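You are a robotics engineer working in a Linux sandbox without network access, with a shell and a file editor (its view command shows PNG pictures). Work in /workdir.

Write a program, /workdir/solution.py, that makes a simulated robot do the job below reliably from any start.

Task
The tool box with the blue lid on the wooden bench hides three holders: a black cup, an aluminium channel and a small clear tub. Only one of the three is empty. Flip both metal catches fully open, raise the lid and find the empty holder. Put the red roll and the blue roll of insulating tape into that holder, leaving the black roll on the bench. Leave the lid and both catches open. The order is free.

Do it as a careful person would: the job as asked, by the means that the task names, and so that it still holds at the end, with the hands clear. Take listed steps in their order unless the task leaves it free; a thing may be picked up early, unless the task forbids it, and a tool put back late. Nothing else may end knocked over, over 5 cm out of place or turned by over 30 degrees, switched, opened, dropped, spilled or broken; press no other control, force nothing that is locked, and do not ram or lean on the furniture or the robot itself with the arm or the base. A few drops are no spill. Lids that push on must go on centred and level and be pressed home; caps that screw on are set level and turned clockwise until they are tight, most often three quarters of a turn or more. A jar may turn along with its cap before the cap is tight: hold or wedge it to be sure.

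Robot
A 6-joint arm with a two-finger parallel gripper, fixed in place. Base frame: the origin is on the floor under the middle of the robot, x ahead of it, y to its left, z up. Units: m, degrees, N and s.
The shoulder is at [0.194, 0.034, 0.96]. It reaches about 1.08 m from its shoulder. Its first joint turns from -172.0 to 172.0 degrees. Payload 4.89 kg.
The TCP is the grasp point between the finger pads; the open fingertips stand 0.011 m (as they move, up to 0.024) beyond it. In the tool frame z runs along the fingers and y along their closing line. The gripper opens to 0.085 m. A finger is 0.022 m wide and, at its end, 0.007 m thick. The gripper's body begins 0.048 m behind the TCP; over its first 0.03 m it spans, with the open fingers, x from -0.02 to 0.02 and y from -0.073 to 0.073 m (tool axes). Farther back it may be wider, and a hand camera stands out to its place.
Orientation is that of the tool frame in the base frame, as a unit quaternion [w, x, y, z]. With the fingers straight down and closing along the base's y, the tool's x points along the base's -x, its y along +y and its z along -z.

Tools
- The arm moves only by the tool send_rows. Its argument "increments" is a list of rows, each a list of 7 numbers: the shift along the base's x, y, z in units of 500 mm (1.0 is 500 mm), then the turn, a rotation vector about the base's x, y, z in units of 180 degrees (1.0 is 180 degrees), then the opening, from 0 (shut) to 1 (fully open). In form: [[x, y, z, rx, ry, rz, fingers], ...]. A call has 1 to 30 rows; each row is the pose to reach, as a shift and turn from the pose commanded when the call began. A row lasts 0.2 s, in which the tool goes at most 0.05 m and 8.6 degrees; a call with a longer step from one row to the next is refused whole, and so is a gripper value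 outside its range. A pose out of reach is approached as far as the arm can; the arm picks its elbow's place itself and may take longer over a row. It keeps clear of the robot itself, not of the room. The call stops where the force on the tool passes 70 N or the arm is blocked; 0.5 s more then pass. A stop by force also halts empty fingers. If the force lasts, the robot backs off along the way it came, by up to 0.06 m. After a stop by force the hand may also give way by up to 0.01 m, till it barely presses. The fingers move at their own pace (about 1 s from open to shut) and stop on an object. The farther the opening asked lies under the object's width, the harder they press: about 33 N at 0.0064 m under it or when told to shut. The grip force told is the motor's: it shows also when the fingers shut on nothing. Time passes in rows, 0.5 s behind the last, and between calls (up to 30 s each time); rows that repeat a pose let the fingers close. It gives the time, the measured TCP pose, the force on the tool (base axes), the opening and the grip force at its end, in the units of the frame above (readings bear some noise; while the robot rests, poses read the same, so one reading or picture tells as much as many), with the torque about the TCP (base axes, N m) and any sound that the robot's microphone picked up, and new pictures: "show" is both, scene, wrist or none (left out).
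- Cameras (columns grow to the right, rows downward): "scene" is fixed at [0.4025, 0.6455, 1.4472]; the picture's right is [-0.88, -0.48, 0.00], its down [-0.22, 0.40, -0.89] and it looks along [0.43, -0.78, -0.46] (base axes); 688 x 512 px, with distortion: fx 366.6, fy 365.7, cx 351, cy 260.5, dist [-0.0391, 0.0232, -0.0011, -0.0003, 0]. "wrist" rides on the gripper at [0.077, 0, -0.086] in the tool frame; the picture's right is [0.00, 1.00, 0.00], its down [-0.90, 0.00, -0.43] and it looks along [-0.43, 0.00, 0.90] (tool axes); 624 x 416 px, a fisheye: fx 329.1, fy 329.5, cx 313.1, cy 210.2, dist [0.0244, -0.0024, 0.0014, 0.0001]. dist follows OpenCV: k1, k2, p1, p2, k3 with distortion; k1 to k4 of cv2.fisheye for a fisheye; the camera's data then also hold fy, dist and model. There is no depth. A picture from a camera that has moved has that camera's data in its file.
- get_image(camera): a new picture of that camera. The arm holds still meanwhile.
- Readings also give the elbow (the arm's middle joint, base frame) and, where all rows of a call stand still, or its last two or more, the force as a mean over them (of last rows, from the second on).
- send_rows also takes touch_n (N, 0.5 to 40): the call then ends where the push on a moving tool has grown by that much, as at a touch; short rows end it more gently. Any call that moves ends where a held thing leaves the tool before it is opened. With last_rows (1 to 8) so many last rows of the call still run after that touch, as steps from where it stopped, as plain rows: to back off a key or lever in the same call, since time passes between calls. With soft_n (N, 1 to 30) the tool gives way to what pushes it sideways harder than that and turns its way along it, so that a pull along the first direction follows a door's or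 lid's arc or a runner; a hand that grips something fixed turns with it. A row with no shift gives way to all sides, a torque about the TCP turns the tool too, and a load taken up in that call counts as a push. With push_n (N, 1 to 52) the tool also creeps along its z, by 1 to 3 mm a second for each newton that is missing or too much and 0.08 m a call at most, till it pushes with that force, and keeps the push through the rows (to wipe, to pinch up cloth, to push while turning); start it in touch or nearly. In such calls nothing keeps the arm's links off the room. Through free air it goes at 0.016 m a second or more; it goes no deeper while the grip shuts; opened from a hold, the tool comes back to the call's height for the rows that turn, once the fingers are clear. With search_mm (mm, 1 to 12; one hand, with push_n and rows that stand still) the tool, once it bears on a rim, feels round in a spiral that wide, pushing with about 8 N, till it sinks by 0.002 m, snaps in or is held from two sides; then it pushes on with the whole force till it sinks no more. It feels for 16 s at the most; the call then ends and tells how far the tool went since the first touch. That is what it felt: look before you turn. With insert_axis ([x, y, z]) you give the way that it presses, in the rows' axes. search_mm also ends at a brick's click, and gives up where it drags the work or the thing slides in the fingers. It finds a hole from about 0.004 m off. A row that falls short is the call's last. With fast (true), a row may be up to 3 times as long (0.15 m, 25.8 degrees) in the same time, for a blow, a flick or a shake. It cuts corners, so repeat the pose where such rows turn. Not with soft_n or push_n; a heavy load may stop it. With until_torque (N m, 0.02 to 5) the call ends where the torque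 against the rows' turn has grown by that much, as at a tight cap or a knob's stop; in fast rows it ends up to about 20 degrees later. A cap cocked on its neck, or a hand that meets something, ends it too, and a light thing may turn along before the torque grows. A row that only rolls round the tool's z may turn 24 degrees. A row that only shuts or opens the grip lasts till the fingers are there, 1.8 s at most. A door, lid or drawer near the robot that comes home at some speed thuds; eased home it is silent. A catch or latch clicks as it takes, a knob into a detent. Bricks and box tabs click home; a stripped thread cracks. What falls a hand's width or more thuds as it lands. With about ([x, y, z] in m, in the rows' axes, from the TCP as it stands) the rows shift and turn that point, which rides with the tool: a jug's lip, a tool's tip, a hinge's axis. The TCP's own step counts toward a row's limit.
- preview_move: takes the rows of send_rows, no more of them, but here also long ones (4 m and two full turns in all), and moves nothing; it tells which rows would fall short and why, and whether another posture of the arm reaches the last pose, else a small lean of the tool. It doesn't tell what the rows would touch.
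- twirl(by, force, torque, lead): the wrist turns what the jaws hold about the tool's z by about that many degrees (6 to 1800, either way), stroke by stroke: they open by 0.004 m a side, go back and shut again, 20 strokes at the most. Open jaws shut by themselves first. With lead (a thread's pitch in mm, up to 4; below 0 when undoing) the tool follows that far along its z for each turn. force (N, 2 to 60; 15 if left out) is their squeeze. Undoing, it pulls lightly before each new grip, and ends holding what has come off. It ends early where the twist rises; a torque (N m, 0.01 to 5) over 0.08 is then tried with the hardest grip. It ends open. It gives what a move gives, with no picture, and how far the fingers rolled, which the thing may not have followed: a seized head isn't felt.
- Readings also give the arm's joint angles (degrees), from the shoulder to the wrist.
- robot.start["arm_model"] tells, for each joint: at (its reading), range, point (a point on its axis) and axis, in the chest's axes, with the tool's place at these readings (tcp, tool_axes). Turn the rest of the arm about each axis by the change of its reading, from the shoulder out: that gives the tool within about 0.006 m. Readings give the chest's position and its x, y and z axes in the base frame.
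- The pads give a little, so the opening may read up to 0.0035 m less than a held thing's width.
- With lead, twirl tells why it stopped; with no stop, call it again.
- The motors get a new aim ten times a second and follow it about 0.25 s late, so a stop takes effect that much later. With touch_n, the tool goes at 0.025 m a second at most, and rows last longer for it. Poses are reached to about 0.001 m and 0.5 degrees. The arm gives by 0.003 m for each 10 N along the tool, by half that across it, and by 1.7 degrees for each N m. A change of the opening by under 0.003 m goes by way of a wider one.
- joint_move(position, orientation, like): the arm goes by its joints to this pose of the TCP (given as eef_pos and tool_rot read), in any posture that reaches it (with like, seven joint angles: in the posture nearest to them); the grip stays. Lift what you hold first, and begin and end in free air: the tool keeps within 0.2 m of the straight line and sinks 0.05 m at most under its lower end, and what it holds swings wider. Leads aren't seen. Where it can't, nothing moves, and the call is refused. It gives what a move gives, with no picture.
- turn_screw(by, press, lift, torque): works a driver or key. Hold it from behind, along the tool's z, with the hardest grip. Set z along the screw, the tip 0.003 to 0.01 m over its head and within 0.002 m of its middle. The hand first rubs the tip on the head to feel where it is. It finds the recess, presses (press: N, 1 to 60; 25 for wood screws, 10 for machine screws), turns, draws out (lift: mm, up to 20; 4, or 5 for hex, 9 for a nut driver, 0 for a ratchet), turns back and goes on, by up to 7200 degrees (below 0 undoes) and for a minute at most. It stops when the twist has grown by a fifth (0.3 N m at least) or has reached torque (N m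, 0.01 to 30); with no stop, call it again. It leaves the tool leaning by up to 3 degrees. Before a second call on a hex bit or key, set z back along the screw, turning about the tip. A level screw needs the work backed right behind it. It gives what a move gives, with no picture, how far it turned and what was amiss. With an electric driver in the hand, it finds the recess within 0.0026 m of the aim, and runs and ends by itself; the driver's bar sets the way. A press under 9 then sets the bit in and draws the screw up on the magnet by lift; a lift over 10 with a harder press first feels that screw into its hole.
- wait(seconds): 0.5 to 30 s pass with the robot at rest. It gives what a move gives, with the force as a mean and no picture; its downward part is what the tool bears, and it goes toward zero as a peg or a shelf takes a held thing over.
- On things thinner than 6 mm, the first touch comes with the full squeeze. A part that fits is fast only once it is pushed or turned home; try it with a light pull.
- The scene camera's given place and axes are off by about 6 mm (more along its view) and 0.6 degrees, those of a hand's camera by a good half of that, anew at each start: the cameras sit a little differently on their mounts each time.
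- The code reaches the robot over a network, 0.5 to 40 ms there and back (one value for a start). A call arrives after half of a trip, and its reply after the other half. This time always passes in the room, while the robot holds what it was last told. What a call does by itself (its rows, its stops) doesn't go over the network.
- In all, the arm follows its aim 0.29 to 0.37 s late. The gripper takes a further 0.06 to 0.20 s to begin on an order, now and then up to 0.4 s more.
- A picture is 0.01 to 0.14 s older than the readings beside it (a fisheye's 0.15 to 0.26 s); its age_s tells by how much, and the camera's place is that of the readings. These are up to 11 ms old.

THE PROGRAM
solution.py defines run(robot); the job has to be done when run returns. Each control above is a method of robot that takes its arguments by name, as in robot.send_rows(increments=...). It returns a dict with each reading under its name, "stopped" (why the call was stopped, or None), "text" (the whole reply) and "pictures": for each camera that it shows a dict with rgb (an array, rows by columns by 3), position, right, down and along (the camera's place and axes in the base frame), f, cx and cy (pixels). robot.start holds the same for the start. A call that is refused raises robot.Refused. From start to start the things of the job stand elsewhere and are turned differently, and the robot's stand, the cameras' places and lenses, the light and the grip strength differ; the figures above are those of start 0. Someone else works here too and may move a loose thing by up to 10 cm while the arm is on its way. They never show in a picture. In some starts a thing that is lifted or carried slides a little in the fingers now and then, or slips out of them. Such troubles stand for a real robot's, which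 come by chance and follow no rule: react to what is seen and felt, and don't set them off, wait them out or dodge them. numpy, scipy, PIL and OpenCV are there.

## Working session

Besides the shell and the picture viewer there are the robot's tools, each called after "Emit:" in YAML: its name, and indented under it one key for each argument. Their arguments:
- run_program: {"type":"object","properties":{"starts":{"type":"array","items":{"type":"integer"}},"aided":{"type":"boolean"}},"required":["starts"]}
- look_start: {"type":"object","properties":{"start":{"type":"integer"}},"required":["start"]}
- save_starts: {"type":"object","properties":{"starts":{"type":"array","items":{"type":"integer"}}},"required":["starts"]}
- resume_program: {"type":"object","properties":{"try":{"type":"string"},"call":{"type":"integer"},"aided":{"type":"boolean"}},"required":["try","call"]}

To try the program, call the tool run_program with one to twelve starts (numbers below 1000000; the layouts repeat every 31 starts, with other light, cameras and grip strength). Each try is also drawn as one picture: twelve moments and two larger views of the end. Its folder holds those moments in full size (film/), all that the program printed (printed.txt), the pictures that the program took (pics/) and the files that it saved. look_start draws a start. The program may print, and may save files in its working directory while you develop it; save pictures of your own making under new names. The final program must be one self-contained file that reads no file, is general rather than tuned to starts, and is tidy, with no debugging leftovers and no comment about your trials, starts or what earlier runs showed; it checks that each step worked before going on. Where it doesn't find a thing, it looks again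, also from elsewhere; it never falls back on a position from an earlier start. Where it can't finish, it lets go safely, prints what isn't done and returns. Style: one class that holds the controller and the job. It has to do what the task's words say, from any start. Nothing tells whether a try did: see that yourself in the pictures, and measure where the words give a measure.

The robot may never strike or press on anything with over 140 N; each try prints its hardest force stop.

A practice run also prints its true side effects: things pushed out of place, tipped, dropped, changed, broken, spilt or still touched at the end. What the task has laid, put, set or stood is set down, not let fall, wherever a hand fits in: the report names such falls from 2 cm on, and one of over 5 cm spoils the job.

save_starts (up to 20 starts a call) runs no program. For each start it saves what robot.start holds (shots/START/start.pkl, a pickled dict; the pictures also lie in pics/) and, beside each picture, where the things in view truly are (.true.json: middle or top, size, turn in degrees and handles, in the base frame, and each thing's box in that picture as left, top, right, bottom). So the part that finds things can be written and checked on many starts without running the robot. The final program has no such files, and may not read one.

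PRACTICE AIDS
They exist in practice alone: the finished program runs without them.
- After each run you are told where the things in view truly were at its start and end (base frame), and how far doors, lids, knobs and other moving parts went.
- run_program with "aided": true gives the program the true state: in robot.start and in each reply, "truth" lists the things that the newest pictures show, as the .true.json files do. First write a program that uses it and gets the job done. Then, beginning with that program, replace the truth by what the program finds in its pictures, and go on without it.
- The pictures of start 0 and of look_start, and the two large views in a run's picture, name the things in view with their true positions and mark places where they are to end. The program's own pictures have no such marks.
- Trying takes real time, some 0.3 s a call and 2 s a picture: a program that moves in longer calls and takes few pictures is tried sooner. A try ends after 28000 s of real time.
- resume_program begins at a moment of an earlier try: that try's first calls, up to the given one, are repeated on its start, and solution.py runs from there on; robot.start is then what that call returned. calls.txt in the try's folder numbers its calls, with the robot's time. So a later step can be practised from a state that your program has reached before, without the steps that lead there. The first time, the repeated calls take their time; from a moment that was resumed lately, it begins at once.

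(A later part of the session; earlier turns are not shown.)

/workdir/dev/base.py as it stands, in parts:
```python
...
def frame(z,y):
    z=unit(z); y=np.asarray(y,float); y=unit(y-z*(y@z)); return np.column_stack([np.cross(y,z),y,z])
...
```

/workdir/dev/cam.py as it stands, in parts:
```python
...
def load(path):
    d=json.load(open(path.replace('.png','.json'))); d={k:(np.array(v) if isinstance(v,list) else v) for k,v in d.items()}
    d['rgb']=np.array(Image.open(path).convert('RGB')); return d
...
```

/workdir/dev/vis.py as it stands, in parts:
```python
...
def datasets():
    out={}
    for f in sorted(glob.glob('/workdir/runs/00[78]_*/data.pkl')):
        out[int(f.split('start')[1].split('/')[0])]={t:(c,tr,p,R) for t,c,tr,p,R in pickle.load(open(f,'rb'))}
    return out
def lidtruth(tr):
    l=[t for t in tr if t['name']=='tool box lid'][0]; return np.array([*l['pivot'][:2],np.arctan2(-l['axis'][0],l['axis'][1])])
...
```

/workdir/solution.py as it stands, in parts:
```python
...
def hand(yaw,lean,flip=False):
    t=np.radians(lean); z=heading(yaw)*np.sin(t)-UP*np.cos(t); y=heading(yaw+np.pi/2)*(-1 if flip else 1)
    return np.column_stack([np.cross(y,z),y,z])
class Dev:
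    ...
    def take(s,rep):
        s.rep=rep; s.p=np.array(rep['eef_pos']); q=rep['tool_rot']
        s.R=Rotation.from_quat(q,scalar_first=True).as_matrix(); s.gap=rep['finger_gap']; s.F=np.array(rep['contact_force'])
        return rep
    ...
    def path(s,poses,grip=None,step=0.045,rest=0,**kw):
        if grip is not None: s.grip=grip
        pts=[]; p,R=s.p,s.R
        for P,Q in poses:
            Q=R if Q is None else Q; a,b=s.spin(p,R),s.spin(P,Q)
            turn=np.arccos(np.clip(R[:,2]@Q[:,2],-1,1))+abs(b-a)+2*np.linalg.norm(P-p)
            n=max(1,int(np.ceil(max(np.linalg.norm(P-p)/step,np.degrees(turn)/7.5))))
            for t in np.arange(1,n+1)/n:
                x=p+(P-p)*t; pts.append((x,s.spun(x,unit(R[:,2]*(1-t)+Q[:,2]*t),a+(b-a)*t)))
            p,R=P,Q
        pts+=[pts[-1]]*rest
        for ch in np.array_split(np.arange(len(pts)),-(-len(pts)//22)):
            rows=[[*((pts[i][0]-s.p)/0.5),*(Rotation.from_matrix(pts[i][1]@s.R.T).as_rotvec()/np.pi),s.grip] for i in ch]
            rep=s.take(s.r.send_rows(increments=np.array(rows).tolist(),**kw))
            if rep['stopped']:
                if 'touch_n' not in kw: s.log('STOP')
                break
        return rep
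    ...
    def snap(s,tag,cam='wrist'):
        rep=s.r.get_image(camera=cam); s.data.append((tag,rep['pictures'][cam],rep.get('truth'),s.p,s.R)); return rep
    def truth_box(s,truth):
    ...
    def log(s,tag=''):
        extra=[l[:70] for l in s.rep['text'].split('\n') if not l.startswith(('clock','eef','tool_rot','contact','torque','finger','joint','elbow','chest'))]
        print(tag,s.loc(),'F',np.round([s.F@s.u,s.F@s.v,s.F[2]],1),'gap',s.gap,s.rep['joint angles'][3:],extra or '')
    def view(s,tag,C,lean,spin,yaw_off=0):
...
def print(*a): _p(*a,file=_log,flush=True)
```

```bash
cd /workdir; cat > src.py <<'E'
"""Open the tool box and put the red and the blue roll of tape into its empty holder."""

import itertools

import cv2
import numpy as np
from scipy.optimize import least_squares
from scipy.spatial.transform import Rotation

UP = np.array([0.0, 0.0, 1.0])


class ToolBoxJob:
    """The controller and the job.

    Lengths are in m and angles in radians. The box's frame has its origin on the bench under
    the middle of the hinge; u runs from the catches to the hinge, v to the left and h up.
    A step that fails raises RuntimeError and is begun again with a fresh look.
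    """

    ATTEMPTS = 6

    # The arm and the hand.
    TOOL_LENGTH, WRIST_LENGTH, SIDE_OFFSET, REACH = 0.242, 0.1, 0.134, 0.805
    SPIN_LIMIT = np.radians(171)
    FULL_GAP, FINGERTIP = 0.085, 0.024
    CAMERA, CAMERA_TILT = np.array([0.077, 0.0, -0.086]), np.radians(25.5)

    # The things. An outline is a half depth, a half length, a corner radius and a height.
    USUAL_BENCH = 0.85
    LID, LID_MIDDLE = (0.086, 0.177, 0.015, 0.14), -0.0912
    HINGE_HEIGHT, LIP = 0.094, (-0.18, 0.001)
    CATCH_V, CATCH_PIVOT, TAB_U = 0.101, (-0.182, 0.073), -0.199
    TAB_SHUT, TAB_OPEN = 0.1209, 0.0666
    TUB, TUB_FLOOR, TUB_SEAT = (0.045, 0.081, 0.02, 0.064), 0.008, 0.037
    ROLL_RADIUS, CORE_RADIUS, ROLL_HEIGHT = 0.031, 0.0208, 0.019

    # A roll is held by its wall, with one finger in its hole, or across its outside.
    WALL_GRIP = dict(gap=0.017, opening=0.034, tip=0.024, offsets=(-0.022, 0.022), tilts=(5, 12))
    OUTER_GRIP = dict(gap=0.061, opening=0.08, tip=0.019, offsets=(0.0,), tilts=(5, 15, 25, 32, 39))

    def __init__(self, robot):
        self.robot = robot
        self.read(robot.start)
        self.shoulder = np.add(robot.start["chest position"], robot.start["arm_model"]["point"][0])
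        self.opening = self.FULL_GAP
        self.mount = np.zeros(6)
        self.bench = self.seen_bench = self.USUAL_BENCH
        self.bench_felt = self.lid_open = False
        self.box = self.tub = self.held = None
        self.views = []
        self.rolls = {}
        self.placed = set()
        self.clutter = np.empty((0, 3))

    # ---------------------------------------------------------------- geometry

    @staticmethod
    def unit(vector):
        return vector / np.linalg.norm(vector, axis=-1, keepdims=True)

    @staticmethod
    def heading(yaw):
        return np.array([np.cos(yaw), np.sin(yaw), 0.0])

    def point(self, frame, u, v, h):
        """Base coordinates of points given in a frame (x, y, yaw) that lies on the bench."""
        flat = frame[0] + 1j * frame[1] + (np.asarray(u) + 1j * np.asarray(v)) * np.exp(1j * frame[2])
        return np.stack(np.broadcast_arrays(flat.real, flat.imag, self.bench + np.asarray(h)), -1)

    def local(self, frame, points):
        """The u, v and h of base points in a frame (x, y, yaw)."""
        flat = (points[..., 0] - frame[0] + 1j * (points[..., 1] - frame[1])) * np.exp(-1j * frame[2])
        return flat.real, flat.imag, points[..., 2] - self.bench

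    def orientation(self, yaw, tilt):
        """Fingers down, the camera's side of the hand facing yaw and raised by tilt."""
        x = self.heading(yaw) * np.cos(tilt) + UP * np.sin(tilt)
        z = self.heading(yaw) * np.sin(tilt) - UP * np.cos(tilt)
        return np.column_stack([x, np.cross(z, x), z])

    def bearing(self, pos):
        return np.arctan2(*(pos - self.shoulder)[1::-1])

    def arm(self, pos, z):
        """How far the arm is stretched, and the tool's x with the last joint at zero."""
        wrist = pos - self.TOOL_LENGTH * z - self.shoulder
        turn = np.arctan2(wrist[1], wrist[0]) - np.arcsin(min(1, self.SIDE_OFFSET / np.hypot(*wrist[:2])))
        side = self.heading(turn + np.pi / 2)
        ahead = self.unit(np.cross(z, side))
        return np.linalg.norm(wrist - self.WRIST_LENGTH * ahead - self.SIDE_OFFSET * side), -ahead

    def spin(self, pos, rot):
        """The angle of the last joint at a pose."""
        zero = self.arm(pos, rot[:, 2])[1]
        return np.arctan2(rot[:, 0] @ np.cross(rot[:, 2], zero), rot[:, 0] @ zero)

    def spun(self, pos, z, spin):
        """The orientation with the fingers along z and the last joint at spin."""
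        zero = self.arm(pos, z)[1]
        x = zero * np.cos(spin) + np.cross(z, zero) * np.sin(spin)
        return np.column_stack([x, np.cross(z, x), z])

    def reaches(self, pos, rot):
        return self.arm(pos, rot[:, 2])[0] < self.REACH

    def within_reach(self, pos, rot):
        inward = -self.heading(self.bearing(pos))
        return next((p for p in pos + np.arange(0, 0.6, 0.01)[:, None] * inward if self.reaches(p, rot)), pos)

    # ---------------------------------------------------------------- motion

    def read(self, reply):
        self.pos = np.array(reply["eef_pos"])
        self.rot = Rotation.from_quat(np.roll(reply["tool_rot"], -1)).as_matrix()
        self.gap = reply["finger_gap"]

    def interpolate(self, route, step):
        """Short steps along a route of poses; the last joint never crosses its end stop."""
        poses = []
        for (p, a), (q, b) in zip(route, route[1:]):
            first, last = self.spin(p, a), self.spin(q, b)
            length = np.linalg.norm(q - p)
            turn = np.arccos(np.clip(a[:, 2] @ b[:, 2], -1, 1)) + abs(last - first) + 2 * length
            count = int(max(length / step, turn / np.radians(7.5))) + 1
            for t in np.arange(1, count + 1) / count:
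                pos = p + t * (q - p)
                z = self.unit(a[:, 2] + t * (b[:, 2] - a[:, 2]))
                poses.append((pos, self.spun(pos, z, first + t * (last - first))))
        return poses

    def send(self, poses, **options):
        """Run one row for each pose; tell whether the call was stopped."""
        rows = [[*((pos - self.pos) / 0.5), *(Rotation.from_matrix(rot @ self.rot.T).as_rotvec() / np.pi),
                 self.opening / self.FULL_GAP] for pos, rot in poses]
        reply = self.robot.send_rows(increments=np.array(rows).tolist(), **options)
        self.read(reply)
        if self.held and self.gap < self.held["grip"]["gap"] - 0.008:
            self.held = None
            raise RuntimeError("the roll slipped out of the fingers")
        return bool(reply["stopped"])

    def follow(self, route, step=0.045, **options):
        poses = self.interpolate([(self.pos, self.rot), *route], step)
        poses += poses[-1:] * (0 if options else 2)
        calls = np.array_split(np.arange(len(poses)), -(-len(poses) // 24))
        return any(self.send([poses[i] for i in call], **options) for call in calls)

    def move(self, *points, step=0.045):
        """Go through points without turning the hand."""
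        if self.follow([(p, self.rot) for p in points], step):
            raise RuntimeError("the hand was stopped on its way")

    def feel(self, *points, force=3, step=0.004):
        """Go slowly through points; tell whether the hand stopped at a touch."""
        return self.follow([(p, self.rot) for p in points], step, touch_n=force)

    def trace(self, shifts):
        """Go through small shifts (u, h) from where the hand is, one row for each."""
        if self.send([(self.pos + u * self.heading(self.box[2]) + h * UP, self.rot) for u, h in shifts]):
            raise RuntimeError("the hand was stopped on its way")

    def set_fingers(self, opening):
        if opening != self.opening:
            self.opening = opening
            self.send([(self.pos, self.rot)] * 3)

    def travel(self, pos, rot):
        """Go to a pose by the lowest route that keeps clear of all that is known."""
        cloud = self.obstacles(self.lid_open)
        ends = [(self.pos, self.rot), (pos, rot)]
        wanted = min(0.025, *(self.clearance(*end, cloud, self.gap, self.held) for end in ends)) - 0.002
        routes = []
        for level in min(pos[2], self.pos[2]) + np.array([0, 0.03, 0.06, 0.1, 0.14, 0.2, 0.26, 0.33]):
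            route = [(self.within_reach(p + (level - p[2]) * UP, r), r) if p[2] < level else (p, r) for p, r in ends]
            route.append((pos, rot))
            room = min(self.clearance(*pose, cloud, self.gap, self.held)
                       for pose in self.interpolate([ends[0], *route], 0.02))
            routes.append((room, route))
            if room >= wanted:
                break
        route = max(routes, key=lambda option: option[0])[1]
        if self.follow([b for a, b in zip([ends[0], *route], route) if a[0] is not b[0]]):
            raise RuntimeError("the hand was stopped on its way")

    # ---------------------------------------------------------------- free space

    def obstacles(self, lid_open, without=None):
        """Points that fill the tool box, the clutter and the rolls that lie on the bench."""
        tops = [self.clutter]
        if self.box is not None:
            u, v = np.meshgrid(np.linspace(-0.178, 0, 19), np.linspace(-0.178, 0.178, 31))
            if lid_open:
                wall = (u < -0.175) | (u > -0.003) | (abs(v) > 0.175)
                behind = (u + 0.178) * 0.7
                tops.append(self.point(self.box, u[wall], v[wall], self.HINGE_HEIGHT))
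                tops.append(self.point(self.box, behind, v, np.minimum(self.HINGE_HEIGHT + 3.7 * behind, 0.275)))
            else:
                handle = (abs(u - self.LID_MIDDLE) < 0.015) & (abs(v) < 0.085)
                tops.append(self.point(self.box, u, v, np.where(handle, 0.185, 0.152)))
        if self.tub is not None:
            tops.append(self.point(self.tub, *self.outline(self.TUB)[0].T, self.TUB[3]))
        rim = np.array([self.heading(yaw) for yaw in np.linspace(0, 2 * np.pi, 24)]) * self.ROLL_RADIUS
        tops += [top + rim for colour, top in self.rolls.items() if colour != without]
        tops = np.concatenate([top.reshape(-1, 3) for top in tops])
        cloud = (tops[:, None] - np.arange(0, 0.28, 0.02)[:, None] * UP).reshape(-1, 3)
        return cloud[cloud[:, 2] > self.bench]

    def clearance(self, pos, rot, cloud, gap, held=None):
        """The least distance from the hand, and a roll that it holds, to a cloud of points."""
        half = gap / 2
        blocks = [((-0.011, -half - 0.008, -0.012), (0.011, half + 0.008, self.FINGERTIP)),
                  ((-0.019, -0.042 - 0.75 * half, -0.035), (0.019, 0.042 + 0.75 * half, -0.008)),
                  ((-0.02, -0.06 - 0.33 * half, -0.08), (0.02, 0.06 + 0.33 * half, -0.035)),
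                  ((-0.057, -0.02, -0.12), (0.1, 0.02, -0.072)),
                  ((-0.04, -0.045, -0.2), (0.04, 0.045, -0.072)),
                  ((-0.06, -0.06, -0.32), (0.06, 0.06, -0.16))]
        if held:
            blocks.append((held["foot"] - (0.028, 0.031, 0.02), held["foot"] + (0.028, 0.031, 0.003)))
        low, high = np.array(blocks).transpose(1, 0, 2)
        near = (cloud[np.linalg.norm(cloud - pos, axis=1) < 0.25] - pos) @ rot
        beyond = np.maximum(low - near[:, None], near[:, None] - high)
        distance = np.linalg.norm(np.maximum(beyond, 0), axis=2) + np.minimum(beyond.max(2), 0)
        return distance.min(initial=0.1)

    # ---------------------------------------------------------------- cameras

    def photo(self):
        """A wrist picture, with a mask of the part that the fingers leave free."""
        view = dict(self.robot.get_image(camera="wrist")["pictures"]["wrist"])
        tips = np.array([[0.014, side * (self.gap / 2 - 0.004), 0.016] for side in (-1, 1)])
        (left, row), (right, _) = self.project(view, self.pos + tips @ self.rot.T).astype(int)
        view["free"] = np.zeros(view["rgb"].shape[:2], np.float32)
        view["free"][4:row - 8, 4:-4] = 1
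        view["free"][4:int(0.85 * len(view["rgb"])), left + 8:right - 8] = 1
        return view

    def look(self, eye, lean, spin):
        """Take a picture from eye, or from as near to it as the arm reaches."""
        z = self.orientation(self.bearing(eye), lean)[:, 2]
        pos = eye - self.spun(eye, z, spin) @ self.CAMERA
        pos = self.within_reach(pos, self.spun(pos, z, spin))
        self.travel(pos, self.spun(pos, z, spin))
        return self.photo()

    def look_at(self, target, shift=(0, 0)):
        """Picture a place from above. The hand stays over the front of the bench."""
        u, v, _ = self.local(self.box, target)
        eye = self.point(self.box, min(u - 0.08, -0.04) + shift[0], v + shift[1], 0.42)
        ahead = (target - eye) @ self.heading(self.bearing(eye))
        lean = np.arctan2(ahead, eye[2] - target[2]) + self.CAMERA_TILT - np.radians(8)
        return self.look(eye, lean, np.radians(165))

    def look_around(self, target):
        self.set_fingers(self.FULL_GAP)
        return [self.look_at(target, 0.09 * self.heading(yaw)) for yaw in np.radians([36, 108, 180, 252, 324])]

    def camera(self, view, mount=None):
        """The camera's place and axes, corrected for the way it sits on its mount."""
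        mount = self.mount if mount is None else mount
        axes = np.array([view["right"], view["down"], view["along"]])
        place = view["position"] + mount[:3] @ axes + (self.bench - self.seen_bench) * UP
        return place, Rotation.from_rotvec(mount[3:]).as_matrix().T @ axes

    def project(self, view, points):
        """Pixels of base points in a fisheye picture."""
        place, axes = self.camera(view)
        seen = (points - place) @ axes.T
        radius = np.hypot(seen[..., 0], seen[..., 1]) + 1e-9
        angle = np.arctan2(radius, seen[..., 2])
        scale = angle * np.polyval([*view["dist"][::-1], 1], angle ** 2) / radius
        return (seen[..., :2] * scale[..., None] * (view["f"], view["fy"]) + (view["cx"], view["cy"])).astype(np.float32)

    def rays(self, view, pixels):
        """Unit rays through pixels, in the camera's own axes."""
        lens = np.array([[view["f"], 0, view["cx"]], [0, view["fy"], view["cy"]], [0, 0, 1]])
        model = cv2.fisheye if view["model"] == "fisheye" else cv2
        flat = model.undistortPoints(np.array(pixels, float).reshape(-1, 1, 2), lens, np.array(view["dist"], float))
        return self.unit(np.column_stack([flat[:, 0], np.ones(len(flat))]))

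    def on_level(self, view, pixels, height):
        """Where the rays through pixels meet the plane at a height over the bench."""
        place, axes = self.camera(view)
        rays = self.rays(view, pixels) @ axes
        return place + rays * ((self.bench + height - place[2]) / np.minimum(rays[:, 2:], -1e-3))

    def calibrate(self, views):
        """Find the camera's mount and the bench's height from features that the views share."""
        sift, features, pairs = cv2.SIFT_create(1200, contrastThreshold=0.015), [], []
        for view in views:
            keys, codes = sift.detectAndCompute(cv2.cvtColor(view["rgb"], cv2.COLOR_RGB2GRAY),
                                                view["free"].astype(np.uint8))
            if len(keys) > 10:
                features.append((view, self.rays(view, np.array([key.pt for key in keys]) - 0.25), codes))
        for (one, rays1, codes1), (two, rays2, codes2) in itertools.combinations(features, 2):
            matches = [(a.queryIdx, a.trainIdx) for a, b in cv2.BFMatcher().knnMatch(codes1, codes2, k=2)
                       if a.distance < 0.7 * b.distance]
            if matches:
                first, second = np.transpose(matches)
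                pairs.append((one, rays1[first], two, rays2[second]))

        def meet(mount):
            """For each match: by how many pixels its rays miss, at what height and parallax."""
            found = [np.empty((3, 0))]
            for one, rays1, two, rays2 in pairs:
                (p, axes1), (q, axes2) = self.camera(one, mount), self.camera(two, mount)
                a, b = rays1 @ axes1, rays2 @ axes2
                normal1, normal2, across = np.cross(q - p, a), np.cross(q - p, b), np.cross(a, b)
                miss = one["f"] * (normal1 * b).sum(1) / np.sqrt((normal1 ** 2 + normal2 ** 2).sum(1) + 1e-12)
                parallax = np.linalg.norm(across, axis=1) + 1e-9
                found.append([miss, p[2] + a[:, 2] * (normal2 * across).sum(1) / parallax ** 2, parallax])
            return np.concatenate(found, axis=1)

        mount = np.zeros(6)
        likely = abs(meet(mount)[0]) < 10
        if likely.sum() < 100:
            raise RuntimeError("the pictures share too few features")
        for spread in (3, 0.5):
            mount = least_squares(lambda m: np.r_[meet(m)[0][likely], 100 * m], mount,
                                  loss="cauchy", f_scale=spread, x_scale=0.01).x
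        miss, heights, parallax = meet(mount)
        heights = heights[(abs(miss) < 1) & (parallax > 0.15)]
        commonest = heights[(abs(heights[:, None] - heights) < 0.002).sum(1).argmax()]
        self.mount = mount
        self.bench = self.seen_bench = np.median(heights[abs(heights - commonest) < 0.004])

    # ---------------------------------------------------------------- seeing things

    @staticmethod
    def tint(view, colour):
        """How blue or red each pixel is, whatever its brightness."""
        r, g, b = cv2.GaussianBlur(view["rgb"].astype(np.float32), (0, 0), 0.8).transpose(2, 0, 1)
        if colour == "blue":
            return np.minimum((b - r) / (b + r + 20), 1.6 * (b - g) / (b + g + 20))
        return (r - g - 0.8 * np.maximum(g - b, 0) - np.maximum(b - g, 0)) / (r + g + 20)

    @staticmethod
    def brightness(view):
        return np.log(view["rgb"].astype(np.float32) + 15).mean(2)

    @staticmethod
    def outline(shape):
        """Points round a rectangle with rounded corners, and their outward normals."""
        a, b, radius = shape[0] - shape[2], shape[1] - shape[2], shape[2]
        half = [((u, b), np.pi / 2) for u in np.arange(-a, a, 0.006)]
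        half += [((a, v), 0) for v in np.arange(-b, b, 0.006)]
        half += [((a, side * b), side * turn) for side in (-1, 1) for turn in np.radians([20, 45, 70])]
        normals = np.array([(np.cos(turn), np.sin(turn)) for _, turn in half])
        points = np.array([core for core, _ in half]) + radius * normals
        return np.r_[points, -points], np.r_[normals, -normals]

    def fit_outline(self, view, image, shape, guess, span):
        """The frame near guess at which the image falls most across an outline, and a score."""
        points, normals = self.outline(shape)
        size = int(1000 * (shape[1] + span + 0.06))
        grid = np.arange(-size, size) / 1000
        pixels = self.project(view, self.point((*guess[:2], 0), *np.meshgrid(grid, grid), shape[3]))
        top = cv2.remap(image, pixels, None, cv2.INTER_LINEAR, borderMode=cv2.BORDER_REPLICATE)
        steps = np.array(list(itertools.product(np.linspace(-1, 1, 13), repeat=3))) * (1, 1, 4)
        best = np.array([0, 0, guess[2]])
        while span > 0.001:
            width = max(0.0025, span / 6)
            frames, smooth, sides = best + steps * span, cv2.GaussianBlur(top, (0, 0), 500 * width), []
            for edge in (points - width * normals, points + width * normals):
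                cells = 1000 * self.point(frames.T[..., None], *edge.T, 0)[..., :2] + size
                sides.append(cv2.remap(smooth, cells.astype(np.float32), None, cv2.INTER_LINEAR))
            scores = np.tanh(sides[0] - sides[1]).mean(1)
            best, span = frames[scores.argmax()], span / 3
        return best + (*guess[:2], 0), scores.max()

    def spot_box(self, view):
        """A rough frame for the box from the largest blue patch within reach, or None."""
        count, labels, stats, _ = cv2.connectedComponentsWithStats((self.tint(view, "blue") > 0.14).astype(np.uint8))
        for label in 1 + np.argsort(-stats[1:, cv2.CC_STAT_AREA])[:6]:
            patch = self.on_level(view, np.argwhere(labels == label)[:, ::-1], self.LID[3])
            middle, (width, length), turn = cv2.minAreaRect(patch[:, :2].astype(np.float32))
            ahead = self.heading(np.radians(turn + 90 * (width > length)))
            away = np.array([*middle, self.shoulder[2]]) - self.shoulder
            if 0.25 < max(width, length) < 0.6 and np.linalg.norm(away) < 1.1:
                ahead *= np.sign(ahead @ away)
                return np.array([*(middle - self.LID_MIDDLE * ahead[:2]), np.arctan2(ahead[1], ahead[0])])
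        return None

    def fit_box(self, view):
        """The box's frame from the outline of its shut lid."""
        guess = [*self.point(self.box, self.LID_MIDDLE, 0, 0)[:2], self.box[2]]
        lid, score = self.fit_outline(view, self.tint(view, "blue") / 0.3, self.LID, guess, 0.12)
        if score < 0.3:
            raise RuntimeError("the shut lid is not in sight")
        return np.array([*self.point(lid, -self.LID_MIDDLE, 0, 0)[:2], lid[2]])

    def fit_tub(self, view, span):
        """The tub's frame from the outline of its pale rim, and a score."""
        guess = self.tub if self.tub is not None else [*self.point(self.box, self.LID_MIDDLE, 0, 0)[:2], self.box[2]]
        return self.fit_outline(view, self.brightness(view) / 0.5, self.TUB, guess, span)

    def rings(self, view, colour, height):
        """The centres of the roll-sized round holes in a colour, taken to lie at a height."""
        tint, found = self.tint(view, colour), []
        for threshold in (0.1, 0.06, 0.18):
            contours, nesting = cv2.findContours((tint > threshold).astype(np.uint8), cv2.RETR_CCOMP,
                                                 cv2.CHAIN_APPROX_NONE)
            for index, contour in enumerate(contours):
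                if nesting[0, index, 3] >= 0 and len(contour) > 25:
                    edge = self.on_level(view, contour, height)[:, :2]
                    centre = np.linalg.lstsq(np.c_[2 * edge, np.ones(len(edge))], (edge ** 2).sum(1), rcond=None)[0][:2]
                    radii = np.linalg.norm(edge - centre, axis=1)
                    if abs(radii.mean() - self.CORE_RADIUS) < 0.003 and radii.std() < 0.0013:
                        found.append(np.array([*centre, self.bench + height]))
        return found

    def relief(self, views, centre, half, heights):
        """Points at which edges in all views agree: the edges of things that stand there."""
        count = round(half / 0.008)
        coarse = (np.arange(count + 2) - 0.5) * 0.016 - half
        images = [np.dstack([self.brightness(view), view["free"]]) for view in views]
        scores = []
        for height in heights:
            plane = self.point((*centre[:2], 0), *np.meshgrid(coarse, coarse), height)
            total = squares = seen = 0
            for view, image in zip(views, images):
                pixels = cv2.resize(self.project(view, plane), None, fx=8, fy=8)[8:-8, 8:-8]
                grey, free = cv2.split(cv2.remap(image, pixels, None, cv2.INTER_LINEAR))
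                free = cv2.erode((free > 0.99).astype(np.float32), np.ones((7, 7)))
                edges = free * np.tanh(10 * (cv2.GaussianBlur(grey, (0, 0), 0.7) - cv2.GaussianBlur(grey, (0, 0), 1.8)))
                total, squares, seen = total + edges, squares + edges ** 2, seen + free
            shared = cv2.GaussianBlur((total ** 2 - squares) / np.maximum(seen * (seen - 1), 1), (0, 0), 2)
            power = cv2.GaussianBlur(squares / np.maximum(seen, 1), (0, 0), 2)
            scores.append(shared / (power + 0.01) * (seen >= 4))
        scores = np.array(scores)[:, 1::2, 1::2]
        rows, columns = np.nonzero(scores.max(0) > 0.55)
        return self.point((*centre[:2], 0), 0.004 * columns + 0.003 - half, 0.004 * rows + 0.003 - half,
                          heights[scores.argmax(0)[rows, columns]])

    def map_clutter(self, views, centre):
        """Renew what is known to stand on the bench round a place."""
        half = 0.28
        points = self.relief(views, centre, half, np.arange(0, 0.2, 0.004))
        u, v, h = self.local(self.box, points)
        keep = (h > 0.01) & ((abs(u - self.LID_MIDDLE) > 0.11) | (abs(v) > 0.195))
        for top in self.rolls.values():
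            keep &= (np.linalg.norm((points - top)[:, :2], axis=1) > 0.045) | (h > 0.035)
        old = np.linalg.norm((self.clutter - centre)[:, :2], axis=1) > 0.15
        self.clutter = np.r_[self.clutter[old], points[keep]]

    def search(self, colour):
        """Where a roll roughly lies: look where it was last seen, then all round the box."""
        self.set_fingers(self.FULL_GAP)
        places = [(-0.08, -0.36), (0.1, -0.3), (-0.09, 0), (-0.08, -0.55), (-0.08, 0.36), (0.1, 0.3), (-0.08, 0.55)]
        targets = [self.point(self.box, u, v, 0) for u, v in places]
        if colour in self.rolls:
            targets.insert(0, self.rolls.pop(colour))
        for target in targets:
            view = self.look_at(target)
            self.views.append(view)
            found = self.rings(view, colour, self.ROLL_HEIGHT)
            if found:
                return found[0]
        raise RuntimeError(f"the {colour} roll is not in sight")

    def locate(self, colour, views):
        """Note the middle of a roll's top face, as most views show it."""
        found = [ring for view in views for ring in self.rings(view, colour, self.ROLL_HEIGHT)[:1]]
        if not found:
            raise RuntimeError(f"the {colour} roll is not in sight")
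        self.rolls[colour] = np.median(found, axis=0)

    def find_roll(self, colour):
        views = self.look_around(self.search(colour))
        self.locate(colour, views)
        self.map_clutter(views, self.rolls[colour])

    # ---------------------------------------------------------------- the box

    def look_from_front(self):
        return self.look(self.point(self.box, -0.25, 0, 0.43), np.radians(-5), 0)

    def look_from_above(self):
        return self.look(self.point(self.box, self.LID_MIDDLE, 0, 0.45), np.radians(25), np.radians(165))

    def find_box(self):
        self.box = self.spot_box(self.robot.get_image(camera="scene")["pictures"]["scene"])
        for yaw in np.radians([0, 35, 70, -35, -70]):
            if self.box is None:
                eye = self.shoulder + 0.55 * self.heading(yaw) + 0.35 * UP
                self.box = self.spot_box(self.look(eye, np.radians(45), np.radians(165)))
        if self.box is None:
            raise RuntimeError("the tool box is not in sight")
        self.views = [self.look_from_front()]
        self.box = self.fit_box(self.views[0])

    def survey(self):
        """Find the box and the rolls, and calibrate the camera on the same pictures."""
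        self.set_fingers(self.FULL_GAP)
        self.find_box()
        self.views.append(self.look(self.point(self.box, -0.16, 0.08, 0.43), np.radians(10), np.radians(80)))
        above = self.look_from_above()
        self.views.append(above)
        around = {colour: self.look_around(self.search(colour)) for colour in ("red", "blue")}
        self.calibrate(self.views[:5] + around["red"][::2] + around["blue"][1::2])
        self.box = self.fit_box(above)
        for colour, views in around.items():
            self.locate(colour, views)
        for colour, views in around.items():
            self.map_clutter(views, self.rolls[colour])

    def check_box(self):
        """Make sure that the box is still where it was; else find it anew."""
        change = self.fit_box(self.look_from_front()) - self.box
        if np.hypot(*change[:2]) > 0.006 or abs(change[2]) > np.radians(2):
            self.box = self.box + change
            self.box = self.fit_box(self.look_from_above())

    def catch_arc(self, degrees, along, out):
        """The u and h of a point on a catch's lever, turned outward by an angle."""
        sin, cos = np.sin(np.radians(degrees)), np.cos(np.radians(degrees))
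        return self.CATCH_PIVOT + np.array([-along * sin - out * cos, along * cos - out * sin])

    def open_catch(self, side):
        """Press the catch's tab outward, then press the lever down to its end stop."""
        def at(u, h):
            return self.point(self.box, u, side * self.CATCH_V, h + self.FINGERTIP)

        self.check_box()
        self.set_fingers(0)
        self.travel(at(self.TAB_U, 0.19), self.orientation(self.box[2] + np.pi, 0))
        if self.feel(at(self.TAB_U, self.TAB_SHUT - 0.012)):
            error = self.pos[2] - at(0, self.TAB_SHUT)[2]
            if error > 0.01:
                raise RuntimeError("the fingers met something above the catch")
            if not self.bench_felt:
                self.bench, self.bench_felt = self.bench + error, True
                self.clutter = self.clutter + error * UP
                self.rolls = {colour: top + error * UP for colour, top in self.rolls.items()}
            self.trace([self.catch_arc(turn, 0.047, 0.006) - self.catch_arc(0, 0.047, 0.006) - (0, 0.002 * (1 - turn / 70))
                        for turn in (0, 4, 8, 12, 16, 20, 25, 30, 35, 40, 45, 50)])
        u, _, h = self.local(self.box, self.pos - self.FINGERTIP * UP)
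        self.move(at(u - 0.005, h + 0.006), at(u - 0.005, self.TAB_SHUT), at(-0.22, self.TAB_SHUT), step=0.01)
        touched = self.feel(*(at(*(self.catch_arc(turn, 0.049, -0.004) - (0.002, 0)))
                              for turn in (50, 60, 70, 80, 90, 100, 112)), force=5)
        error = self.pos[2] - at(0, self.TAB_OPEN)[2]
        self.move(at(-0.235, 0.17))
        if not touched or abs(error) > 0.003:
            raise RuntimeError("the catch did not reach its end stop")

    def raise_lid(self):
        """Hook a fingertip under the lid's lip and swing the lid over its top point."""
        def at(u, h):
            return self.point(self.box, u, 0, h) - rot @ (-0.011, 0, self.FINGERTIP)

        def lip(degrees):
            return Rotation.from_euler("z", -degrees, degrees=True).apply((*self.LIP, 0))[:2]

        self.check_box()
        self.set_fingers(0)
        rot = self.orientation(self.box[2] + np.pi, np.radians(-65))
        self.travel(self.point(self.box, -0.25, 0, 0.2), rot)
        self.move(at(-0.22, 0.15))
        if self.feel(at(-0.2, 0.087)) or not self.feel(at(-0.17, 0.087), force=2, step=0.002):
            raise RuntimeError("the box's front is not where it was seen")
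        self.trace([(-0.001, 0)] + [lip(turn) - lip(0) + (-0.001, 0.008) for turn in (0, 1, 2, *range(4, 62, 3))])
        self.trace([lip(turn) - lip(61) for turn in range(62, 86)])
        self.move(self.pos - 0.1 * self.heading(self.box[2]) + 0.05 * UP)
        view = self.look_from_front()
        inside = self.point(self.box, *np.meshgrid(np.linspace(-0.16, -0.05, 12), np.linspace(-0.15, 0.15, 30)), 0.1)
        if (cv2.remap(self.tint(view, "blue"), self.project(view, inside), None, cv2.INTER_LINEAR) > 0.14).mean() > 0.2:
            raise RuntimeError("the lid did not stay open")
        self.lid_open = True

    def find_empty_holder(self):
        """Only one holder is empty, so it is the tub if nothing stands out from the tub's floor."""
        self.tub = None
        views = self.look_around(self.point(self.box, self.LID_MIDDLE + 0.04, 0, 0))
        fits = [fit for fit in (self.fit_tub(view, 0.1) for view in views) if fit[1] > 0.5]
        if not fits:
            raise RuntimeError("the tub is not in sight")
        self.tub = np.median([tub for tub, _ in fits], axis=0)
        u, v, _ = self.local(self.tub, self.relief(views, self.tub, 0.096, np.arange(self.TUB_FLOOR, 0.08, 0.003)))
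        if ((abs(u) < self.TUB[0] - 0.027) & (abs(v) < self.TUB[1] - 0.03)).sum() > 15:
            raise RuntimeError("the tub is not empty, and the hand cannot set a roll into the cup or the channel")

    # ---------------------------------------------------------------- the rolls

    def holds(self, grips):
        """The ways to hold a roll, each with the middle of the roll's underside in tool axes."""
        for grip in grips:
            for offset, tilt in itertools.product(grip["offsets"], np.radians(grip["tilts"])):
                height = 0.004 + 0.011 * np.sin(tilt) + 0.008 * np.cos(tilt)
                foot = (0, offset, grip["tip"] - 0.008) - height * UP @ self.orientation(0, tilt)
                yield dict(grip=grip, tilt=tilt, foot=foot)

    @staticmethod
    def hover(pos, rot):
        return pos + 0.035 * UP - 0.065 * rot[:, 2]

    def plan(self, foot, holds, cloud):
        """The roomiest way to reach a roll whose underside is at foot, or None."""
        options = []
        for hold, turn in itertools.product(holds, np.radians(np.arange(0, 360, 15))):
            rot = self.orientation(self.box[2] + turn, hold["tilt"])
            pos = foot - rot @ hold["foot"]
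            way = [pos, pos + 0.035 * UP, self.hover(pos, rot)]
            spin = self.spin(pos, rot)
            if abs(spin) < self.SPIN_LIMIT and all(self.reaches(p, rot) for p in way):
                room = min(self.clearance(p, rot, cloud, hold["grip"]["opening"]) for p in way)
                merit = min(room, 0.025) - 0.001 * abs(spin - self.SPIN_LIMIT) - 0.005 * hold["tilt"]
                options.append(dict(hold, pos=pos, rot=rot, room=room, merit=merit))
        return max(options, key=lambda option: option["merit"], default=None)

    def plan_pick(self, colour, holds, lid_open, room):
        """A way to pick a roll that keeps some room round the hand, or None."""
        plan = self.plan(self.rolls[colour] - self.ROLL_HEIGHT * UP, holds, self.obstacles(lid_open, colour))
        return plan if plan and plan["room"] > room else None

    def pick(self, colour, plan):
        """Take a last look at a roll from close by, grip it and lift it."""
        pos, rot = plan["pos"], plan["rot"]
        self.travel(self.hover(pos, rot), rot)
        self.set_fingers(plan["grip"]["opening"])
        top = self.rolls[colour]
        found = self.rings(self.photo(), colour, top[2] - self.bench)
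        if not found or np.linalg.norm(found[0] - top) > 0.008:
            raise RuntimeError(f"the {colour} roll is no longer where it was seen")
        pos = pos + found[0] - top
        self.move(pos + 0.035 * UP)
        if self.feel(pos):
            raise RuntimeError("the fingers met something on their way down")
        self.set_fingers(0)
        if abs(self.gap - plan["grip"]["gap"]) > 0.005:
            raise RuntimeError("the fingers did not close on the roll")
        self.held = dict(plan, pos=pos, colour=colour)
        del self.rolls[colour]
        self.move(pos + 0.035 * UP)

    def set_down(self, pos):
        """Lower the held roll until it rests at about pos, let go of it and withdraw."""
        if not self.feel(pos - 0.01 * UP) or self.pos[2] - pos[2] > 0.018:
            raise RuntimeError("the roll did not come to rest where it should")
        self.rolls[self.held["colour"]] = pos + self.rot @ self.held["foot"] + self.ROLL_HEIGHT * UP
        self.release()

    def release(self):
        self.held = None
        self.set_fingers(min(self.gap + (0.016 if self.gap > 0.04 else 0.006), self.FULL_GAP))
        self.move(self.pos - 0.04 * self.rot[:, 2], step=0.01)
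        self.move(self.within_reach(self.pos - 0.07 * self.rot[:, 2], self.rot))

    def make_handy(self, colour):
        """Move a roll to a free place if it cannot be taken by its wall with the lid open."""
        if colour not in self.rolls:
            self.find_roll(colour)
        wall = list(self.holds([self.WALL_GRIP]))
        if self.plan_pick(colour, wall, True, 0.008):
            return
        plan = self.plan_pick(colour, self.holds([self.OUTER_GRIP, self.WALL_GRIP]), self.lid_open, 0)
        if not plan:
            raise RuntimeError(f"the hand has no room at the {colour} roll")
        cloud, options = self.obstacles(True, colour), []
        side = np.sign(self.local(self.box, self.rolls[colour])[1])
        for u, v in itertools.product(np.arange(-0.14, 0.05, 0.045), np.arange(0.28, 0.47, 0.045)):
            foot = self.point(self.box, u, side * v, 0)
            room = np.linalg.norm((cloud - foot)[:, :2], axis=1).min()
            options.append((min(room, 0.09) - 0.05 * np.linalg.norm(foot - self.rolls[colour]), foot))
        for _, foot in sorted(options, key=lambda option: -option[0]):
            down, again = self.plan(foot, [plan], cloud), self.plan(foot, wall, cloud)
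            if down and again and min(down["room"], again["room"]) > 0.015:
                self.pick(colour, plan)
                self.travel(down["pos"] + 0.035 * UP, down["rot"])
                self.set_down(down["pos"])
                self.locate(colour, [self.photo()])
                return
        raise RuntimeError(f"there is no free place for the {colour} roll")

    def seat(self, hold, end):
        """The pose that puts a roll, held by its wall, at one end of the tub."""
        foot = self.point(self.tub, 0, end * self.TUB_SEAT, self.TUB_FLOOR)
        rot = self.orientation(self.tub[2] + np.pi * (hold["foot"][1] * end > 0), hold["tilt"])
        pos = foot - rot @ hold["foot"]
        rot = self.spun(pos, rot[:, 2], np.clip(self.spin(pos, rot), -self.SPIN_LIMIT, self.SPIN_LIMIT))
        return foot - rot @ hold["foot"], rot

    def in_tub(self, view, colour):
        """The middle of a roll's top face if the view shows it lying in the tub, else None."""
        for top in self.rings(view, colour, self.TUB_FLOOR + self.ROLL_HEIGHT):
            u, v, _ = self.local(self.tub, top)
            if abs(u) < self.TUB[0] - 0.025 and abs(v) < self.TUB[1] - 0.025:
                return top
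        return None

    def stow(self, colour):
        """Carry a roll to a free end of the tub and set it down there."""
        self.make_handy(colour)
        others = [self.local(self.tub, self.rolls[other])[1] for other in self.placed]
        end = -np.sign(others[0]) if others else 1
        holds = list(self.holds([self.WALL_GRIP]))
        plan = (self.plan_pick(colour, [hold for hold in holds if hold["foot"][1] * end < 0], True, 0.008)
                or self.plan_pick(colour, holds, True, 0.008))
        if not plan:
            raise RuntimeError(f"the hand has no room at the {colour} roll")
        side = np.sign(self.local(self.box, self.rolls[colour])[1])
        self.pick(colour, plan)
        pos, rot = self.seat(plan, end)
        beside = self.point(self.box, self.LID_MIDDLE - 0.02, side * 0.27, self.pos[2] - self.bench)
        if self.clearance(beside, rot, self.obstacles(True), self.gap, self.held) > 0.01:
            self.travel(beside, rot)
        self.travel(pos + 0.115 * UP, rot)
        tub, score = self.fit_tub(self.photo(), 0.03)
        if score < 0.3:
            raise RuntimeError("the tub is no longer where it was seen")
        self.tub = tub
        pos, rot = self.seat(plan, end)
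        self.travel(pos + 0.07 * UP, rot)
        self.set_down(pos)
        top = self.in_tub(self.photo(), colour)
        if top is None:
            top = self.in_tub(self.look_at(self.point(self.tub, 0, 0, 0)), colour)
        if top is None:
            raise RuntimeError(f"the {colour} roll is not lying in the tub")
        self.rolls[colour] = top
        self.placed.add(colour)

    # ---------------------------------------------------------------- the job

    def recover(self):
        """Put back a roll that is still held, and take the hand up and away."""
        for name, top in list(self.rolls.items()):
            if name not in self.placed:
                del self.rolls[name]
        if self.held:
            self.move(self.pos + 0.04 * UP)
            self.travel(self.held["pos"] + 0.035 * UP, self.held["rot"])
            self.feel(self.held["pos"] - 0.01 * UP)
            self.release()
        else:
            if self.opening == 0 and self.gap > 0.003:
                self.set_fingers(min(self.gap + 0.01, self.FULL_GAP))
            self.move(self.within_reach(self.pos - 0.08 * self.rot[:, 2], self.rot))

    def attempt(self, name, step):
        for _ in range(self.ATTEMPTS):
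            try:
                step()
                return True
            except (RuntimeError, self.robot.Refused) as trouble:
                print(f"Trying to {name}: {trouble}.")
            try:
                self.recover()
            except (RuntimeError, self.robot.Refused) as trouble:
                print(f"Backing away: {trouble}.")
        return False

    def finish(self):
        view = self.look_at(self.point(self.tub, 0, 0, 0))
        if any(self.in_tub(view, colour) is None for colour in ("red", "blue")):
            raise RuntimeError("the tub does not show both rolls")

    def run(self):
        steps = [("find the box and the rolls", self.survey),
                 ("open the right catch", lambda: self.open_catch(-1)),
                 ("open the left catch", lambda: self.open_catch(1)),
                 ("get the red roll within easy reach", lambda: self.make_handy("red")),
                 ("get the blue roll within easy reach", lambda: self.make_handy("blue")),
                 ("raise the lid", self.raise_lid),
                 ("find the empty holder", self.find_empty_holder),
                 ("put the red roll into the tub", lambda: self.stow("red")),
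                 ("put the blue roll into the tub", lambda: self.stow("blue")),
                 ("check the result", self.finish)]
        for done, (name, step) in enumerate(steps):
            if not self.attempt(name, step):
                print("Not done:", "; ".join(name for name, _ in steps[done:]) + ".")
                return
        print("Both rolls lie in the tub; the lid and both catches are open.")


def run(robot):
    ToolBoxJob(robot).run()
E
cat > dev/hook.py <<'E'


import pickle as _pk, time as _time, traceback as _tb
_log = open('log.txt', 'w')
def _L(*a): print(*a, file=_log, flush=True)
class _Rec:
    def __init__(s, r): s.r = r; s.start = r.start; s.Refused = r.Refused; s.rec = []; s.n = 0
    def _pack(s, rep):
        rep = dict(rep); rep['pictures'] = {k: dict(v, rgb=cv2.imencode('.png', v['rgb'])[1]) for k, v in (rep.get('pictures') or {}).items()}; return rep
    def send_rows(s, **kw):
        rep = s.r.send_rows(**kw); s.rec.append(('send_rows', kw, s._pack(rep))); s.n += 1; j = s.job
        loc = np.round(j.local(j.box, np.array(rep['eef_pos'])), 4).tolist() if j.box is not None else rep['eef_pos']
        extra = [l[:150] for l in rep['text'].split('\n') if not l.startswith(('clock', 'eef', 'tool_rot', 'contact', 'torque', 'finger', 'joint', 'elbow', 'chest', 'mean force'))]
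        _L('   ', s.n, 't%.0f' % rep['clock'], len(kw['increments']), 'rows', 'T%s' % kw['touch_n'] if 'touch_n' in kw else '', loc, 'F', rep['contact_force'], 'gap', rep['finger_gap'], 'q', rep['joint angles'][3], rep['joint angles'][6], extra or '')
        return rep
    def get_image(s, **kw):
        rep = s.r.get_image(**kw); s.rec.append(('get_image', kw, s._pack(rep))); s.n += 1; _L('   ', s.n, 'image'); return rep
def _fmt(x):
    if isinstance(x, dict): return '{...}' if 'rgb' in x else {k: _fmt(v) for k, v in x.items() if k not in ('rot', 'foot')} if 'gap' not in x else x['gap']
    if isinstance(x, (list, tuple)): return [_fmt(v) for v in x[:3]]
    if isinstance(x, np.ndarray): return np.round(x, 4).tolist() if x.size < 8 else x.shape
    return round(float(x), 4) if isinstance(x, (float, np.floating)) else x if isinstance(x, (str, int, type(None))) else '.'
def _wrap(name):
    f = getattr(ToolBoxJob, name)
    def g(self, *a, **k):
        if name in _ENTER: _L('>', name, _fmt(a))
        try: r = f(self, *a, **k)
        except Exception as e:
            if name in _ENTER: _L('!', name, repr(e))
            raise
        if name not in _ENTER: _L('  =', name, _fmt(r), _fmt(self.rolls) if name == 'locate' else (_fmt(self.mount), _fmt(self.bench)) if name == 'calibrate' else len(self.clutter) if name == 'map_clutter' else '')
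        return r
    setattr(ToolBoxJob, name, g)
_ENTER = 'survey open_catch make_handy raise_lid find_empty_holder stow finish recover pick set_down find_roll'.split()
for _n in _ENTER + 'spot_box fit_box fit_tub calibrate locate map_clutter plan_pick in_tub search'.split():
    if hasattr(ToolBoxJob, _n): _wrap(_n)
def run(robot):
    r = _Rec(robot); r.job = ToolBoxJob(r)
    try: r.job.run()
    except Exception: _L(_tb.format_exc()); raise
    finally: _pk.dump((r._pack(robot.start), r.rec), open('rec.pkl', 'wb')); _L('cpu', _time.process_time())
E
cat > mk.sh <<'E'
#!/bin/bash
cd /workdir; cat src.py dev/hook.py > solution.py; python -c "import ast;ast.parse(open('solution.py').read())"
E
chmod +x mk.sh; ./mk.sh
cat > dev/fake.py <<'E'
# kinematic stand-in that serves the nearest stored picture: only to catch coding errors
import sys; sys.path[:0]=['/workdir','/workdir/dev']
from vis import *
import src,time
D=datasets(); d=D[int(sys.argv[1])]
class R:
    class Refused(Exception): pass
    start=pickle.load(open('/workdir/shots/%s/start.pkl'%sys.argv[1],'rb'))
j=src.ToolBoxJob(R)
def view(t,gap=0.085):
    c,_,p,Rm=d[t]; j.pos,j.rot,j.gap=p,Rm,gap; R.get_image=staticmethod(lambda camera:{'pictures':{'wrist':c}}); return j.photo()
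j.box=j.spot_box(d['start'][0]); print(j.box,lidtruth(d['start'][1]))
V={t:view(t) for t in ['boxA','boxB','boxC','areaA','areaB','areaC','areaD','areaE']}
j.box=j.fit_box(V['boxA']); print(j.box); t0=time.time(); j.calibrate(list(V.values())); print(j.mount,j.bench,time.time()-t0); j.box=j.fit_box(V['boxC']); print(j.box)
A=[V[t] for t in V if 'area' in t]
for c in ('red','blue'): j.locate(c,A)
t0=time.time(); j.map_clutter(A,j.rolls['red']); print(j.rolls,len(j.clutter),time.time()-t0)
for c in j.rolls:
    for g,lo in (([j.WALL_GRIP],True),([j.OUTER_GRIP,j.WALL_GRIP],False)):
        t0=time.time(); p=j.plan_pick(c,j.holds(g),lo,-1); print(c,np.round(j.local(j.box,j.rolls[c]),3),p and (p['grip']['gap'],np.degrees(p['tilt']),p['room'],p['foot'],np.degrees(j.spin(p['pos'],p['rot']))),time.time()-t0)
print([j.fit_tub(view(t,0),0.1) for t in ('openA','openB')])
E
python dev/fake.py 10; python dev/fake.py 11
```

```text
[0.6097 0.5553 0.7747] [0.658  0.63   0.7854]
[0.6611 0.62   0.7866]
[ 0.0037  0.0014 -0.0081 -0.0042  0.0017  0.0005] 0.8515707374900445 0.7585561275482178
[0.6597 0.63   0.7846]
{'red': array([0.9272, 0.2888, 0.8706]), 'blue': array([0.8314, 0.528 , 0.8706])} 384 0.6755192279815674
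red [-0.052 -0.43   0.019] (0.017, np.float64(12.000000000000002), np.float64(0.053297666015673636), array([-0.0029,  0.022 ,  0.0298]), np.float64(160.60231703600138)) 0.03389573097229004
red [-0.052 -0.43   0.019] (0.017, np.float64(12.000000000000002), np.float64(0.053297666015673636), array([-0.0029,  0.022 ,  0.0298]), np.float64(160.60231703600138)) 0.09441637992858887
blue [ 0.049 -0.194  0.019] (0.017, np.float64(12.000000000000002), np.float64(-0.022493965255256806), array([-0.0029, -0.022 ,  0.0298]), np.float64(159.13955968413708)) 0.06416463851928711
blue [ 0.049 -0.194  0.019] (0.017, np.float64(12.000000000000002), np.float64(-0.007493965255256821), array([-0.0029, -0.022 ,  0.0298]), np.float64(159.13955968413708)) 0.19830060005187988
[(array([0.5408, 0.6183, 0.7797]), np.float32(0.9080236)), (array([0.5415, 0.6185, 0.7887]), np.float32(0.81457084))]
[0.6546 0.6206 0.7621] [0.658  0.63   0.7854]
[0.6616 0.6319 0.7996]
[ 0.0023 -0.0026  0.0052  0.0012  0.      0.0047] 0.847763447377818 0.6984994411468506
[0.6591 0.6293 0.7848]
{'red': array([1.0277, 0.3401, 0.8668]), 'blue': array([0.8417, 0.2291, 0.8668])} 241 0.664921760559082
red [ 0.057 -0.465  0.019] None 0.011021614074707031
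red [ 0.057 -0.465  0.019] (0.061, np.float64(32.0), np.float64(0.046257303119771116), array([-0.0088,  0.    ,  0.0251]), np.float64(162.13831381574573)) 0.028911590576171875
blue [-0.154 -0.412  0.019] (0.017, np.float64(5.0), np.float64(0.1), array([-0.0011, -0.022 ,  0.0289]), np.float64(170.10654845895877)) 0.07658243179321289
blue [-0.154 -0.412  0.019] (0.017, np.float64(5.0), np.float64(0.1), array([-0.0011, -0.022 ,  0.0289]), np.float64(170.10654845895877)) 0.13334107398986816
[(array([0.5412, 0.6191, 0.7798]), np.float32(0.8980217)), (array([0.5429, 0.6204, 0.7848]), np.float32(0.80973613))]
```

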